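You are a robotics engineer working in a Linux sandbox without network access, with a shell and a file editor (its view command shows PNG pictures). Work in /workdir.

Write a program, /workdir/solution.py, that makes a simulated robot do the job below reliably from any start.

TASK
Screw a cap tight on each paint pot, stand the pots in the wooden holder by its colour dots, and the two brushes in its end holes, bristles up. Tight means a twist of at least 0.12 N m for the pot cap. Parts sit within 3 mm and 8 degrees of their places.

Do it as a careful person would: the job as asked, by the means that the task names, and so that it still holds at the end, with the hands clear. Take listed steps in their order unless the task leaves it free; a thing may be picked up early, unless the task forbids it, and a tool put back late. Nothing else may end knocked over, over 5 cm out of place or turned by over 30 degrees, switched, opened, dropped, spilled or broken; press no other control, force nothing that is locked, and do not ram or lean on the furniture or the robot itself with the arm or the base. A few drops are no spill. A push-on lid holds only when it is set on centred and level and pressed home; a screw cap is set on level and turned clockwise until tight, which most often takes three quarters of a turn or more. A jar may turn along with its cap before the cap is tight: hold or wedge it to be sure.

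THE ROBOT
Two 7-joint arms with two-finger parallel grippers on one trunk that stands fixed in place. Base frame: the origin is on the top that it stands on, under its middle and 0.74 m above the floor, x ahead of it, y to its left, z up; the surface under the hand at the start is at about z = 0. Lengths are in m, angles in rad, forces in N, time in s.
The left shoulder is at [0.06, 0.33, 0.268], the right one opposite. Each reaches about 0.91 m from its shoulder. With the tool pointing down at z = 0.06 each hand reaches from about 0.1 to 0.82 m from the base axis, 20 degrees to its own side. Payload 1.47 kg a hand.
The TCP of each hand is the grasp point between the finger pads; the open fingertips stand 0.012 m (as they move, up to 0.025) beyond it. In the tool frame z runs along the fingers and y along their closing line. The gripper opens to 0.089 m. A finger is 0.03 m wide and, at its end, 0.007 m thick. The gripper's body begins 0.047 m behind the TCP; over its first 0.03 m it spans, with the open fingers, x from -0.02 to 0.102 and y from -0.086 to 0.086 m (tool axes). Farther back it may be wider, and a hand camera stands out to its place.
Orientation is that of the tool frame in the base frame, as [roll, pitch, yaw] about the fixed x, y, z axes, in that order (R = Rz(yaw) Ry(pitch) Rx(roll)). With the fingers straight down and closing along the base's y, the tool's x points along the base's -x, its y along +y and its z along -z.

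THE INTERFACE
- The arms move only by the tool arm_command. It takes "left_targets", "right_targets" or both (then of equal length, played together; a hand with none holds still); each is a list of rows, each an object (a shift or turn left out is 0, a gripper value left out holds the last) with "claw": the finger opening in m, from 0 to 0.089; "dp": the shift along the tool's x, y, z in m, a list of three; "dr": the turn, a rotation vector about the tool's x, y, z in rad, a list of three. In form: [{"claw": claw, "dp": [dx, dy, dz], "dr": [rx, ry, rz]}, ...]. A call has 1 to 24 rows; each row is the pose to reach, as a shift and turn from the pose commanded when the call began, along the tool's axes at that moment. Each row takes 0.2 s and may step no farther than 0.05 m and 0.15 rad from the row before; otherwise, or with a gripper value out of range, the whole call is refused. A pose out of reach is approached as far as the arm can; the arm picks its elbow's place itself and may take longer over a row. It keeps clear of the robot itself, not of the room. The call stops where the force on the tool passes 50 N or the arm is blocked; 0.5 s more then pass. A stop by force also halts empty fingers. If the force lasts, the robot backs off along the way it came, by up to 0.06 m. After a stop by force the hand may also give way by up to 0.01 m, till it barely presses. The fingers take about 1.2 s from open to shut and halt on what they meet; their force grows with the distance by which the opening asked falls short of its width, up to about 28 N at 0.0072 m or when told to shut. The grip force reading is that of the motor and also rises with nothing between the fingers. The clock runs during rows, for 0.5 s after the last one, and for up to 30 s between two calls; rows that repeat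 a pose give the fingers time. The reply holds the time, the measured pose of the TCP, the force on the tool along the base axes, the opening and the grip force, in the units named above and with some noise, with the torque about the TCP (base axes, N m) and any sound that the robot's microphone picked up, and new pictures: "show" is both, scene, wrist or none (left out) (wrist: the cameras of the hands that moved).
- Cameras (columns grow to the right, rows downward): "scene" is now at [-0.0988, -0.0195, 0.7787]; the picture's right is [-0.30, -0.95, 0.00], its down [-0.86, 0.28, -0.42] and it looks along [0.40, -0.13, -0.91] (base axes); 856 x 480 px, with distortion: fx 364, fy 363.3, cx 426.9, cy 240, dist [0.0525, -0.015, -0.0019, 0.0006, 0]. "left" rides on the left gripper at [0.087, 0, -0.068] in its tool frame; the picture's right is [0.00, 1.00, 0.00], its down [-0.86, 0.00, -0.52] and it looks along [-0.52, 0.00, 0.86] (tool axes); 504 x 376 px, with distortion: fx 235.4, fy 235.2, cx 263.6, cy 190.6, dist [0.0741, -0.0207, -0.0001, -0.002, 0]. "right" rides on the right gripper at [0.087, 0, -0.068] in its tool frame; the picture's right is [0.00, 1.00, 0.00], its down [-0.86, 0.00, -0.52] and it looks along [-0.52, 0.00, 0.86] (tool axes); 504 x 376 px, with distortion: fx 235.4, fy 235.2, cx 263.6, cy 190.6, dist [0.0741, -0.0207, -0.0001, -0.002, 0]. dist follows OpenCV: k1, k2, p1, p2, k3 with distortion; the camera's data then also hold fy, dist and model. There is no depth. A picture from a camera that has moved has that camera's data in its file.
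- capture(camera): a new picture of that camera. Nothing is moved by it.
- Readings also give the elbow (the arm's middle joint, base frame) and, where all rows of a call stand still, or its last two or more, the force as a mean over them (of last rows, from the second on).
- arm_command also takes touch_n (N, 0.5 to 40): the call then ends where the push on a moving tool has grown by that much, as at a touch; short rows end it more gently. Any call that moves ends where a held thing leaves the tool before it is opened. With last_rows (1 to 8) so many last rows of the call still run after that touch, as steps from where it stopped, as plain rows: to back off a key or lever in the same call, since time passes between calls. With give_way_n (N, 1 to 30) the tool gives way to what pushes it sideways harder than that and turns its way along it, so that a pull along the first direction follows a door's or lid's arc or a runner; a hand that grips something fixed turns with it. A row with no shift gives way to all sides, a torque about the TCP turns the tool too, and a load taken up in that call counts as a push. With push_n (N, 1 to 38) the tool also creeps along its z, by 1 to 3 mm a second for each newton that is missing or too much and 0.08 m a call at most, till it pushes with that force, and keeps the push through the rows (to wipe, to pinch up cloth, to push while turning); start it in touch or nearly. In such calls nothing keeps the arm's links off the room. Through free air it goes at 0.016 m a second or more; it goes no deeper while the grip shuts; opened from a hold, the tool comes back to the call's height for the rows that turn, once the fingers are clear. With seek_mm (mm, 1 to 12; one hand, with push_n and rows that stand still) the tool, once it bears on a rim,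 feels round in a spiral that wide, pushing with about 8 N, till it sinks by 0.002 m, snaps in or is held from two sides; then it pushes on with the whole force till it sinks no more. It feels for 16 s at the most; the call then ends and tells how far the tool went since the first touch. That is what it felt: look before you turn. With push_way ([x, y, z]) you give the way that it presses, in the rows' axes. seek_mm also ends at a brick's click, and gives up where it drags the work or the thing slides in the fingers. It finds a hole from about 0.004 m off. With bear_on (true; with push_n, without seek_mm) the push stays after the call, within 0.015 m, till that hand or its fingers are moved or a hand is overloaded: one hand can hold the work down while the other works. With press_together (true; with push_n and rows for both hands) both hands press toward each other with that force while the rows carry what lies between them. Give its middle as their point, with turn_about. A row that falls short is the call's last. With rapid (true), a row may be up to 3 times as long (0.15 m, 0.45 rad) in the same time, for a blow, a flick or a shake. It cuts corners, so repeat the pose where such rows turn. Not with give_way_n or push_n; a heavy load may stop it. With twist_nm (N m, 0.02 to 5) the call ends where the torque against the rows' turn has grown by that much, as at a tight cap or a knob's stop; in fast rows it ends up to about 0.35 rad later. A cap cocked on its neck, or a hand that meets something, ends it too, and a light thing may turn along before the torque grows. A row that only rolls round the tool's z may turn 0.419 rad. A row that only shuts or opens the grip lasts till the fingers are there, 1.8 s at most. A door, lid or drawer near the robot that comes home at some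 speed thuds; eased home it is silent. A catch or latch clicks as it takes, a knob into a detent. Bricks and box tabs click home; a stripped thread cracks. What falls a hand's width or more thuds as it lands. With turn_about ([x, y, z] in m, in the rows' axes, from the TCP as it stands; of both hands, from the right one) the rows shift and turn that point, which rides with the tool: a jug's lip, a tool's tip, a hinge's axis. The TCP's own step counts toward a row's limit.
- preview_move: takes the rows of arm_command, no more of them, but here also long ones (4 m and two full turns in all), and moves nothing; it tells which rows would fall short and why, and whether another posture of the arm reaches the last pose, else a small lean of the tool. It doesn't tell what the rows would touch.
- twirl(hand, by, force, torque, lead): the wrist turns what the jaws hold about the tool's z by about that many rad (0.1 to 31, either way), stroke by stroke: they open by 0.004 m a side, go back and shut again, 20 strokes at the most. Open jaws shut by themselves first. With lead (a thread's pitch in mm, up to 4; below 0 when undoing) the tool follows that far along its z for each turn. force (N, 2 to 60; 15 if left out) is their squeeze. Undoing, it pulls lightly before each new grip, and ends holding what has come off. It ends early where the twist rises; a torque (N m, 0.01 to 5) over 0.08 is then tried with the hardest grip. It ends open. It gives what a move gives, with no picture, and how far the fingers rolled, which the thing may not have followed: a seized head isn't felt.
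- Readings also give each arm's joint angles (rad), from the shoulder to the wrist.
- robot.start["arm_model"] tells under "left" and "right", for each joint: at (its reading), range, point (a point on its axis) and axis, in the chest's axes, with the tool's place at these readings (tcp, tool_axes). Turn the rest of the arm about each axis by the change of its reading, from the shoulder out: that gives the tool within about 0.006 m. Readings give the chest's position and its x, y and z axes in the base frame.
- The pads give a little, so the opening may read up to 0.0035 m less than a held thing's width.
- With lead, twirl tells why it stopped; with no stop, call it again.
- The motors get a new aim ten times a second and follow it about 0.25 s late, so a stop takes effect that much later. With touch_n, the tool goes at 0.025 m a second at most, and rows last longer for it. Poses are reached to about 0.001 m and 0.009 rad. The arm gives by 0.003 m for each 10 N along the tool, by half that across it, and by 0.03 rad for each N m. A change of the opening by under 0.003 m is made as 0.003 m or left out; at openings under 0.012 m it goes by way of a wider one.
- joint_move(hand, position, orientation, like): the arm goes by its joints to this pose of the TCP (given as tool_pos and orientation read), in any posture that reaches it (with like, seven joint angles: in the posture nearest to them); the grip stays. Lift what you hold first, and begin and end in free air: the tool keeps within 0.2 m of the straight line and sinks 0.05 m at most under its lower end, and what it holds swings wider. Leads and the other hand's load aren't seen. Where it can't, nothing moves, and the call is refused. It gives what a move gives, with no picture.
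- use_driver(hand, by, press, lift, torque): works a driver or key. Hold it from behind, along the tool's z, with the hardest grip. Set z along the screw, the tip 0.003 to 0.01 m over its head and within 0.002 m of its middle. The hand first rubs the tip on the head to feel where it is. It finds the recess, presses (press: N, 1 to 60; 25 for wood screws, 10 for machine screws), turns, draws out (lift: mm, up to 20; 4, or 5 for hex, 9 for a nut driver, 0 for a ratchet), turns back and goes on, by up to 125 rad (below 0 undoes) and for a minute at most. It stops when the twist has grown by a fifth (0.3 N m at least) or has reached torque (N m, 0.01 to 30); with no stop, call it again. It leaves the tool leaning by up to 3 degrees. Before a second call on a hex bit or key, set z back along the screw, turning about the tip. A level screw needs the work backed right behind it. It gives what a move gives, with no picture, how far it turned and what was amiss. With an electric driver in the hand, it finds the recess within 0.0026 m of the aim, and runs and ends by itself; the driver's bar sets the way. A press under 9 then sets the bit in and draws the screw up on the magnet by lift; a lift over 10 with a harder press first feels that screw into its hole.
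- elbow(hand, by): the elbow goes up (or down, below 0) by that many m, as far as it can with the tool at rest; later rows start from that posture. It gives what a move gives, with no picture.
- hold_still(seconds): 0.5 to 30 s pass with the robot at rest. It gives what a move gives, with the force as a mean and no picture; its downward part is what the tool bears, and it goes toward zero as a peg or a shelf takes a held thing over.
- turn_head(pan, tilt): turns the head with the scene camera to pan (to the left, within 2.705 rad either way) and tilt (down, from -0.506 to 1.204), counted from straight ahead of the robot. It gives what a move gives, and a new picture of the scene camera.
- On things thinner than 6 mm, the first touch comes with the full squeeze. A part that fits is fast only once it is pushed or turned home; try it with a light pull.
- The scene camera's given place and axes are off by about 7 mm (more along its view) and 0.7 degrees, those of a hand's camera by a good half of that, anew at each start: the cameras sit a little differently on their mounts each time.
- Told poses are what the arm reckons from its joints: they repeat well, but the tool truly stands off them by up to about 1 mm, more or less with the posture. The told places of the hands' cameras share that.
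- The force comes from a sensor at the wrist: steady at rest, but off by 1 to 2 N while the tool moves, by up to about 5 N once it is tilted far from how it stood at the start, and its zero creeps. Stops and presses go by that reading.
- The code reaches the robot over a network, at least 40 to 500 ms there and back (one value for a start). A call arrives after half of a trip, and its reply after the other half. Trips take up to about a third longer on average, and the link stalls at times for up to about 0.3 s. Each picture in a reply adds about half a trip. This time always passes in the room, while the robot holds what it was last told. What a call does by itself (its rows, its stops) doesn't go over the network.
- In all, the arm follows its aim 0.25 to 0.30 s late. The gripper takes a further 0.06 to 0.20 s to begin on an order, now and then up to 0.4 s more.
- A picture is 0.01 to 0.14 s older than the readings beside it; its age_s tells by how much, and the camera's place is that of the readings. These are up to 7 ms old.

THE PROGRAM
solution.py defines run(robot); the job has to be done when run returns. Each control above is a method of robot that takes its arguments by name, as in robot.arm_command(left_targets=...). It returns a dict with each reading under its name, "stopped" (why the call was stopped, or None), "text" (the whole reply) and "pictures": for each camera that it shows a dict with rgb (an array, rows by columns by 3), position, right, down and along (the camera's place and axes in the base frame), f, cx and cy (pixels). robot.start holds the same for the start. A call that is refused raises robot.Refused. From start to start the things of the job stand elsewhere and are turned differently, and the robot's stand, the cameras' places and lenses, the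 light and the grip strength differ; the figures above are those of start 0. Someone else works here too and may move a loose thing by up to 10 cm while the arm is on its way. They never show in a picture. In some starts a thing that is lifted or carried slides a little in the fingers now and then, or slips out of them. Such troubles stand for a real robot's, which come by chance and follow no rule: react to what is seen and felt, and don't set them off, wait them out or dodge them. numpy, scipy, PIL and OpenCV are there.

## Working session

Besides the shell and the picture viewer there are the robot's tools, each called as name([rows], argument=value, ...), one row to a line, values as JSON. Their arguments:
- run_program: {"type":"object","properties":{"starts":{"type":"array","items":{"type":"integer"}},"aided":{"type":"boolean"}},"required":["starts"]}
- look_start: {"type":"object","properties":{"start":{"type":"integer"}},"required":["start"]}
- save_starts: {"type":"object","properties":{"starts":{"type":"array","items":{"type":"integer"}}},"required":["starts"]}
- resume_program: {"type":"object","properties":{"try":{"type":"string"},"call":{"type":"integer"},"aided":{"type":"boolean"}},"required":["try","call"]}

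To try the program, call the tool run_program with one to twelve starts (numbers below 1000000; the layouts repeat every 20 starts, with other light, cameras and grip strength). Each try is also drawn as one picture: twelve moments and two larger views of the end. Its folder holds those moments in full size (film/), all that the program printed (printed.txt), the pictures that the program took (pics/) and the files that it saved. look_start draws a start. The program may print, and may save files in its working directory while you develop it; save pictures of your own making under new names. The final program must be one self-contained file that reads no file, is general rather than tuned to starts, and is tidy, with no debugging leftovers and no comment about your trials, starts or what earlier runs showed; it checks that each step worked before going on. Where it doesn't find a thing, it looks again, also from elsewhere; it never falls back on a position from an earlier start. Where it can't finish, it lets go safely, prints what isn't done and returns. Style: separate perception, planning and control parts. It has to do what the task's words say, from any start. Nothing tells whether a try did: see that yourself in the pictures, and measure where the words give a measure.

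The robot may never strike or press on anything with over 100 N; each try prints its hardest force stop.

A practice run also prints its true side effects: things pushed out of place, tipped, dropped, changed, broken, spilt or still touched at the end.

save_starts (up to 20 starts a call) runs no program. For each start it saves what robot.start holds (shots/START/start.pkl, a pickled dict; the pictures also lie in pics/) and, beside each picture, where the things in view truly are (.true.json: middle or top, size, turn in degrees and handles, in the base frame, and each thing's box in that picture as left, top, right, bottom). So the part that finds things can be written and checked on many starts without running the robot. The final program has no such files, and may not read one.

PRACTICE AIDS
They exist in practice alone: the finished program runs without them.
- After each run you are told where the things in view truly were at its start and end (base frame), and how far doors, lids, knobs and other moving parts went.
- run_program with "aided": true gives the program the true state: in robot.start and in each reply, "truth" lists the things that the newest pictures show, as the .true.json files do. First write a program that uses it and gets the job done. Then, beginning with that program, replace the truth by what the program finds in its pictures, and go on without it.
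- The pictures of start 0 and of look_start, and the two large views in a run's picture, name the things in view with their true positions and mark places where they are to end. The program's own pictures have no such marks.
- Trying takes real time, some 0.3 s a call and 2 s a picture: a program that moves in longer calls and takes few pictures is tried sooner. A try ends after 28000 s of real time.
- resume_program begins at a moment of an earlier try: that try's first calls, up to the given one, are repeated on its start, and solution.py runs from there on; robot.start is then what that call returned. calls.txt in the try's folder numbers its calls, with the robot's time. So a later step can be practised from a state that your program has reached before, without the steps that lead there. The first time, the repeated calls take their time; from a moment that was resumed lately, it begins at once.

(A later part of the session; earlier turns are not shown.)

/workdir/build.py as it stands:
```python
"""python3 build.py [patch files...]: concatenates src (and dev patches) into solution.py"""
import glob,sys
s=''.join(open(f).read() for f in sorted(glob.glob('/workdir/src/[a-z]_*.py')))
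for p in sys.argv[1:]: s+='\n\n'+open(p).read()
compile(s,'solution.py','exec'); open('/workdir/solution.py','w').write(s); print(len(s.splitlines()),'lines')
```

View /workdir/m1.png

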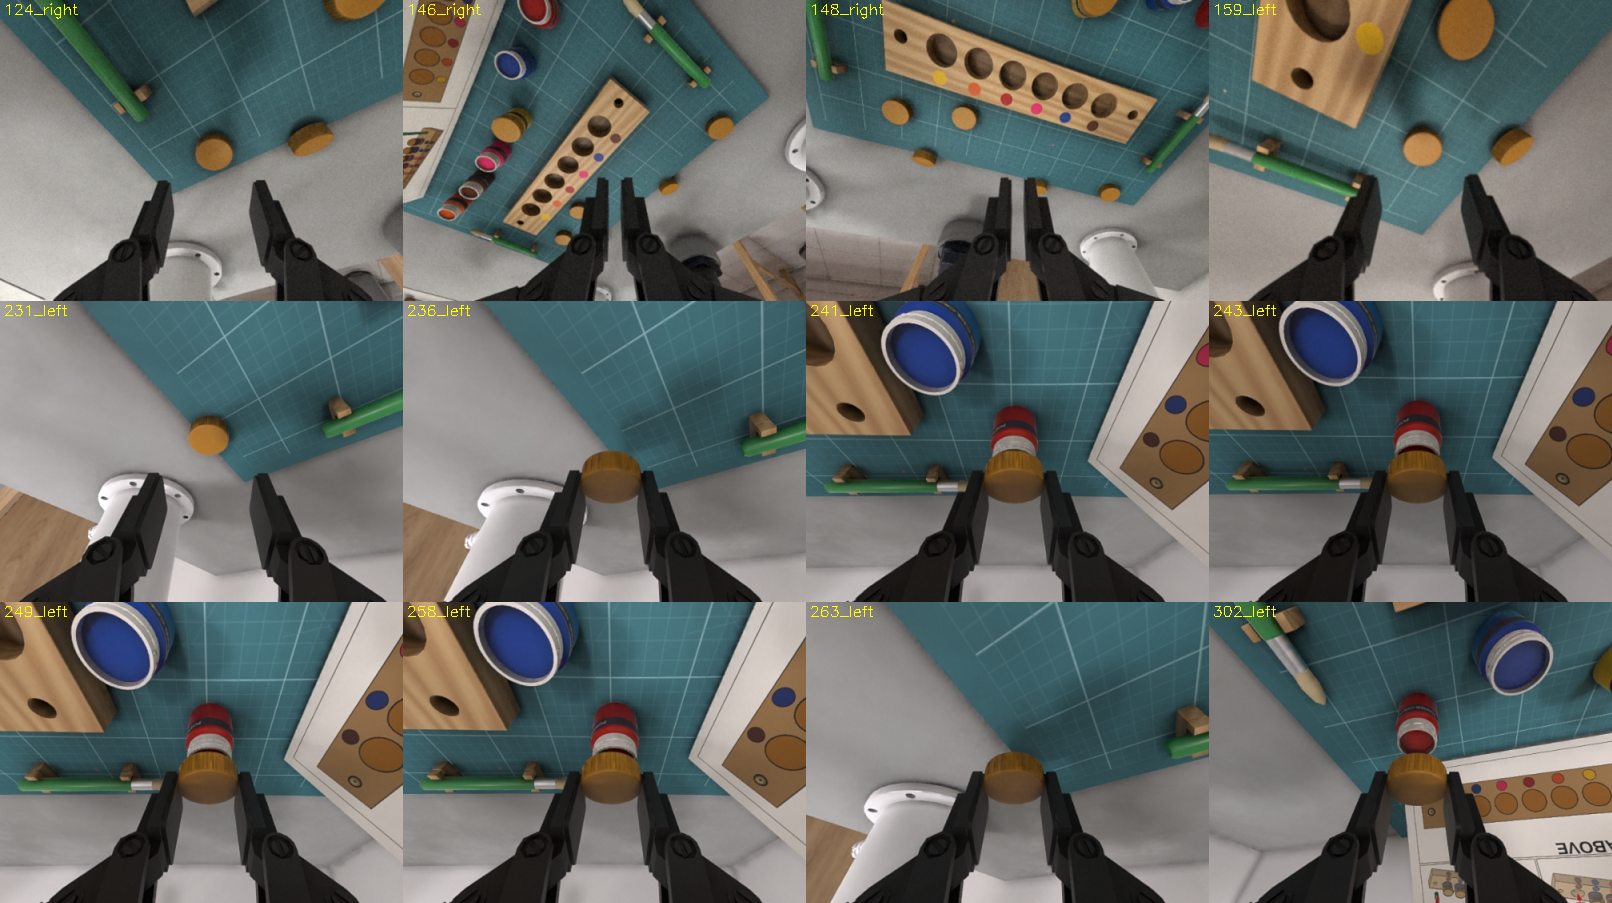

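```bash
cd /workdir && cp solution.py final_040.py && python3 build.py dbg.py
```

```text
2399 lines
```

run_program(starts=[2161,2007], aided=true)

```text
start 2161: the program ran to its end; ended at 1045 s after 672 calls; force stops 0; side effects: none; picture: runs/041_start2161/film.png
truly, at the start (base frame, m): paint pot middle [0.459, -0.109, 0.031], turned -90.0 degrees; paint pot middle [0.459, 0.096, 0.031], turned -86.0 degrees; paint pot middle [0.459, -0.246, 0.031], turned -97.0 degrees; paint pot middle [0.473, -0.056, 0.031], turned -125.0 degrees; paint pot middle [0.425, -0.186, 0.031], turned 108.0 degrees; paint pot middle [0.438, 0.041, 0.031], turned -74.0 degrees; chubby brush middle [0.358, 0.16, 0.025], turned -90.0 degrees; chubby brush middle [0.358, -0.31, 0.025], turned -90.0 degrees; pot cap middle [0.193, 0.132, 0.014], turned -142.0 degrees; pot cap middle [0.253, 0.01, 0.016], turned 84.0 degrees; pot cap middle [0.219, -0.042, 0.016], turned -93.0 degrees; pot cap middle [0.273, -0.111, 0.016], turned -141.0 degrees; pot cap middle [0.205, -0.127, 0.016], turned 169.0 degrees; pot cap middle [0.206, -0.27, 0.016], turned 15.0 degrees; paint holder middle [0.357, -0.075, 0.021], turned -90.0 degrees; paints leaflet middle [0.621, -0.075, 0.142], turned -90.0 degrees
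truly, at the end (base frame, m): paint pot middle [0.364, 0.031, 0.037], turned -26.0 degrees; paint pot middle [0.363, -0.011, 0.037], turned 109.0 degrees; paint pot middle [0.364, -0.053, 0.037], turned 7.0 degrees; paint pot middle [0.364, -0.095, 0.037], turned 95.0 degrees; paint pot middle [0.364, -0.137, 0.037], turned -162.0 degrees; paint pot middle [0.364, -0.179, 0.037], turned -89.0 degrees; chubby brush middle [0.363, 0.073, 0.086], turned 165.0 degrees; chubby brush middle [0.364, -0.222, 0.086], turned 15.0 degrees; pot cap middle [0.363, -0.011, 0.055], turned 169.0 degrees; pot cap middle [0.364, -0.179, 0.055], turned -96.0 degrees; pot cap middle [0.364, -0.095, 0.055], turned -82.0 degrees; pot cap middle [0.364, 0.031, 0.055], turned 72.0 degrees; pot cap middle [0.364, -0.137, 0.055], turned 94.0 degrees; pot cap middle [0.364, -0.053, 0.055], turned -31.0 degrees; blue tape gun middle [0.313, 0.627, 0.029], turned 5.0 degrees
1045 all done

start 2007: the program ran to its end; ended at 1166 s after 681 calls; force stops 0; side effects: none; picture: runs/041_start2007/film.png
truly, at the start (base frame, m): paint pot middle [0.409, -0.159, 0.031], turned -90.0 degrees; paint pot middle [0.381, 0.049, 0.031], turned 127.0 degrees; paint pot middle [0.409, -0.296, 0.031], turned -97.0 degrees; paint pot middle [0.409, -0.091, 0.031], turned -80.0 degrees; paint pot middle [0.409, -0.227, 0.031], turned -103.0 degrees; paint pot middle [0.409, -0.022, 0.031], turned -74.0 degrees; chubby brush middle [0.308, 0.11, 0.025], turned -90.0 degrees; chubby brush middle [0.308, -0.36, 0.025], turned -90.0 degrees; pot cap middle [0.15, 0.031, 0.016], turned -51.0 degrees; pot cap middle [0.181, -0.04, 0.016], turned -166.0 degrees; pot cap middle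 [0.239, -0.094, 0.016], turned 160.0 degrees; pot cap middle [0.138, -0.211, 0.012], turned 173.0 degrees; pot cap middle [0.201, -0.232, 0.016], turned 134.0 degrees; pot cap middle [0.137, -0.27, 0.012], turned 4.0 degrees; paints leaflet middle [0.571, -0.125, 0.142], turned -90.0 degrees; paint holder middle [0.307, -0.125, 0.021], turned -90.0 degrees
truly, at the end (base frame, m): paint pot middle [0.312, -0.021, 0.037], turned 0.0 degrees; paint pot middle [0.311, -0.064, 0.037], turned -8.0 degrees; paint pot middle [0.311, -0.107, 0.037], turned -8.0 degrees; paint pot middle [0.311, -0.148, 0.037], turned -19.0 degrees; paint pot middle [0.31, -0.19, 0.037], turned -12.0 degrees; paint pot middle [0.311, -0.233, 0.037], turned -55.0 degrees; chubby brush middle [0.312, 0.021, 0.086], turned 166.0 degrees; chubby brush middle [0.31, -0.275, 0.086], turned 14.0 degrees; pot cap middle [0.311, -0.064, 0.055], turned -36.0 degrees; pot cap middle [0.311, -0.233, 0.055], turned 63.0 degrees; pot cap middle [0.311, -0.148, 0.055], turned 26.0 degrees; pot cap middle [0.312, -0.021, 0.055], turned 101.0 degrees; pot cap middle [0.31, -0.19, 0.055], turned 60.0 degrees; pot cap middle [0.311, -0.107, 0.055], turned -100.0 degrees; blue tape gun middle [0.263, 0.577, 0.029], turned 5.0 degrees
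1165 all done
```

```bash
cd /workdir && python3 build.py && cmp solution.py final_040.py; grep -n "_calibrate" runs/041_start2161/log.txt | cut -c1-250; awk '/cap the red pot/{f=1} f{print} /tighten the red/{exit}' runs/041_start2161/log.txt | cut -c1-200; cat runs/040_start2161/pics/243_left.json | tr -d ' \n' | cut -c1-600; echo; sed -n 214,256p runs/040_start2161/calls.txt | tr '\n' ';'; sed -n 1,30p per.py; grep -n "def grip_in_view" -A42 src/e_world.py
```

```text
2302 lines
13:  35.0 #27    _calibrate: mounts [2.7 4.  5.9 0.7 6.5 5.4] [ 2.   0.7  5.6  6.4 -3.3  0.3] [ -8.5  -2.6   7.2 -10.1  -1.9  -6.9] mat [462.9 -76.3   9. ] 0.063
 322.5 #197  >>> cap the red pot
 322.5 #197  travel l [ 206.9 -272.4   39.4] az68 tilt15 c2.40 o52 q[1.3 0.6 0.  1.8 0.3 0.6 2.2]
 332.3 #202  track: p33 cap [ 205.5 -271.1   15.5] t0 err [-0.5 -1.1 -0.5] tilt 0
 338.0 #205  clasp: left 0.0340 tool [ 204.6 -273.    38.8]
 339.2 #207  SLID [ 2.1 -0.4 -0.5] 0 deg
 339.2 #207  check_load: p34 grip [10.2 -0.4 21.4] z [-14.9  -0.1 -55.3] cap [ 211.1 -261.4   56. ] t0 err [-0.9 -0.4  0. ] tilt 0
 339.2 #207  travel l [ 459.5 -251.7   76.2] az90 tilt15 c0.86 o46 q[0.9 0.8 0.  1.3 0.2 0.8 2.4]
 341.7 #209  check_load: p35 grip [10.2 -0.4 21.4] z [-14.9  -0.1 -55.3] cap [ 459.9 -249.7   82.2] t0 err [-0.1 -0.7  0.2] tilt 0
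 341.7 #209  track: p35 red pot0 [ 458.9 -246.6   30.9] t0 err [-0.1 -0.6 -0.1] tilt 0
 343.3 #211  check_load: p36 grip [10.2 -0.4 21.4] z [-14.9  -0.1 -55.3] cap [ 459.5 -248.1   63.1] t0 err [-0.5 -1.1  0.1] tilt 0
 343.3 #211  track: p36 red pot0 [ 458.7 -247.1   31. ] t0 err [-0.3 -1.1 -0. ] tilt 0
 345.9 #213  lower: False off [ 0.5 -0.7  6.2]
 345.9 #214  check_load: p37 grip [10.2 -0.4 21.4] z [-14.9  -0.1 -55.3] cap [ 458.7 -249.1   63.3] t0 err [-0.3 -1.1  0.3] tilt 0
 345.9 #214  track: p37 red pot0 [ 459.1 -247.8   31. ] t0 err [-0.9 -0.8 -0. ] tilt 0
 348.5 #216  lower: False off [ 0.6 -0.4  5.5]
 348.5 #217  check_load: p38 grip [10.3 -0.4 21.5] z [-14.9  -0.1 -55.3] cap [ 459.4 -249.5   64.4] t0 err [-0.6 -0.5  0.4] tilt 1
 348.5 #217  track: p38 red pot0 [ 459.5 -248.5   31. ] t0 err [-0.5 -1.5 -0. ] tilt 0
 350.9 #219  lower: False off [ 0.4 -1.5  5.8]
 350.9 #220  check_load: p39 grip [10.3 -0.4 21.5] z [-14.9  -0.1 -55.3] cap [ 459.4 -251.6   63.5] t0 err [-0.6 -0.6  0.5] tilt 0
 350.9 #220  track: p39 red pot0 [ 459.7 -249.1   31. ] t0 err [-0.3 -2.1 -0. ] tilt 0
 353.0 #221  lower: True off [0.2 1.1 0.1]
 355.2 #223  >>> tighten the red pot
{"position":[0.4587,-0.1542,0.1312],"right":[1.0,-0.0018,-0.0016],"down":[-0.0,-0.6916,0.7223],"along":[-0.0023,-0.7223,-0.6916],"f":235.4,"cx":263.6,"cy":190.6,"fy":235.2,"dist":[0.0741,-0.0207,-0.0001,-0.002,0],"model":"radial","age_s":0.043}

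214 353.2 s arm_command;215 354.1 s arm_command;216 354.1 s capture;217 355.6 s arm_command;218 356.4 s arm_command;219 356.5 s capture;220 358.1 s arm_command;221 358.9 s arm_command;222 359.0 s capture;223 360.8 s arm_command;224 361.6 s arm_command;225 361.9 s capture;226 363.7 s arm_command;227 364.5 s arm_command;228 369.0 s arm_command;229 369.1 s capture;230 371.5 s arm_command;231 372.7 s arm_command;232 374.1 s arm_command;233 376.7 s arm_command;234 378.0 s arm_command;235 381.4 s joint_move;236 381.5 s capture;237 384.5 s joint_move;238 384.6 s capture;239 386.6 s joint_move;240 386.7 s capture;241 389.3 s joint_move;242 389.4 s capture;243 391.6 s joint_move;244 391.6 s capture;245 394.5 s joint_move;246 397.5 s joint_move;247 397.6 s capture;248 399.4 s joint_move;249 399.4 s capture;250 402.2 s joint_move;251 402.2 s capture;252 404.4 s joint_move;253 404.5 s capture;254 423.4 s joint_move;255 426.7 s joint_move;256 427.9 s arm_command;"""dev helpers: load the source parts and pictures"""
import glob,json,pickle,re,time,os,sys
exec(compile(''.join(open(f).read() for f in sorted(glob.glob('/workdir/src/[a-z]_*.py'))),'/workdir/_all.py','exec'))
open('/workdir/_all.py','w').write(''.join(open(f).read() for f in sorted(glob.glob('/workdir/src/[a-z]_*.py'))))
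import geo
from mont import mont
np.set_printoptions(precision=2,suppress=True,linewidth=200)
TRUTH=pickle.load(open('/workdir/truth20.pkl','rb'))
def tool_of(p):
    A=np.array([p['right'],p['down'],p['along']]); C=np.array([[0,1,0],[-0.8555,0,-0.5178],[-0.5178,0,0.8555]])
    R=A.T@C; return Pose(np.array(p['position'])-R@[0.087,0,-0.068],R)
def load(stem,mount=np.zeros(6),w=0.0888):
    p=geo.load(stem); return View(p,mount,None if 'scene' in stem else tool_of(p),w)
def draw(view,items,S=3,box=None):
    im=cv2.resize(np.clip(view.rgb*1.25,0,255).astype(np.uint8)[...,::-1],None,fx=S,fy=S,interpolation=cv2.INTER_CUBIC); allp=[]
    for f,pose in items:
        o=f(pose.local(view.pos)); P=pose.place(o.points); px=view.project(P); sh=view.shows(P); allp.append(px)
        for q,h in zip(px,sh): cv2.circle(im,(int((q[0]+0.5)*S),int((q[1]+0.5)*S)),1 if S>2 else 0,(0,255,0) if h else (0,0,255),-1)
    if box:
        c=np.concatenate(allp); c=((c.min(0)+c.max(0))/2*S).astype(int); x=int(np.clip(c[0]-box//2,0,im.shape[1]-box)); y=int(np.clip(c[1]-box//2,0,im.shape[0]-box)); im=im[y:y+box,x:x+box]
    return im
374:def grip_in_view(view, shape, grip, measured):
375-    """The pose in the tool's frame of the thing between the fingers.
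376-
377-    Edges behind the thing can lead a fit astray, so a grip that has been `measured` is kept while it explains the
378-    picture about as well. One picture tells little about depth, so unless the thing has plainly slid, the first one
379-    trusts the height at which it was taken, and later ones trust its distance from the camera.
380-    A cap's outline is much the same at any tilt, so it keeps the tilt at which it was taken.
381-    """
382-    def fitted(start, across, depth, tilt):
383-        trusted = unit((view.tool.local(view.pos) - start.pos if measured else UP @ view.tool.axes) * [1, 0, 1])
384-        axes = view.tool.axes @ np.c_[np.cross(Y, trusted), Y, trusted]
385-        aside = min(across, 0.0004)
386-        shifts, tilts = (across, aside, depth), (12 * aside, tilt, 12 * aside)
387-        pose, fit = shape.fit([view], view.tool @ start, shifts, tilts, axes)
388-        found = view.tool.inverse() @ pose
389-        return close_merit(view, shape, pose, fit.support) - 0.4 * angle_between(found.z, grip.z), found
390-
391-    may_tilt = shape is not CAP
392-    kept, _ = fitted(grip, 0.0, 0.0, 0.0)
393-    merit, near = fitted(grip, 0.003, 0.0, 0.03 * may_tilt)
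394-    trials = [(0.45, grip), (kept + 0.14 * measured, grip), (merit + 0.06, near)]
395-    if max(kept, merit) < 0.7 or norm(near.pos - grip.pos) > 0.0015:
396-        pivot, slides = grip.pos + shape.held.mean() * grip.z, np.arange(-0.012, 0.013, 0.002)
397-        for angle in np.arange(-0.48, 0.49, 0.06) if may_tilt else (0.0,):
398-            grips = [grip.turned(angle * Y, pivot).shifted([x, 0.0, z]) for x, z in itertools.product(slides, slides)]
399-            match = shape.match(view, *stacked([view.tool @ other for other in grips]))[0]
400-            start = grips[np.argmax(match - 10 * np.hypot(*np.meshgrid(slides, slides)).ravel())]
401-            trials.append(fitted(start, 0.003, 0.003, 0.05 * may_tilt))
402-    return max(trials, key=lambda trial: trial[0])[1]
```

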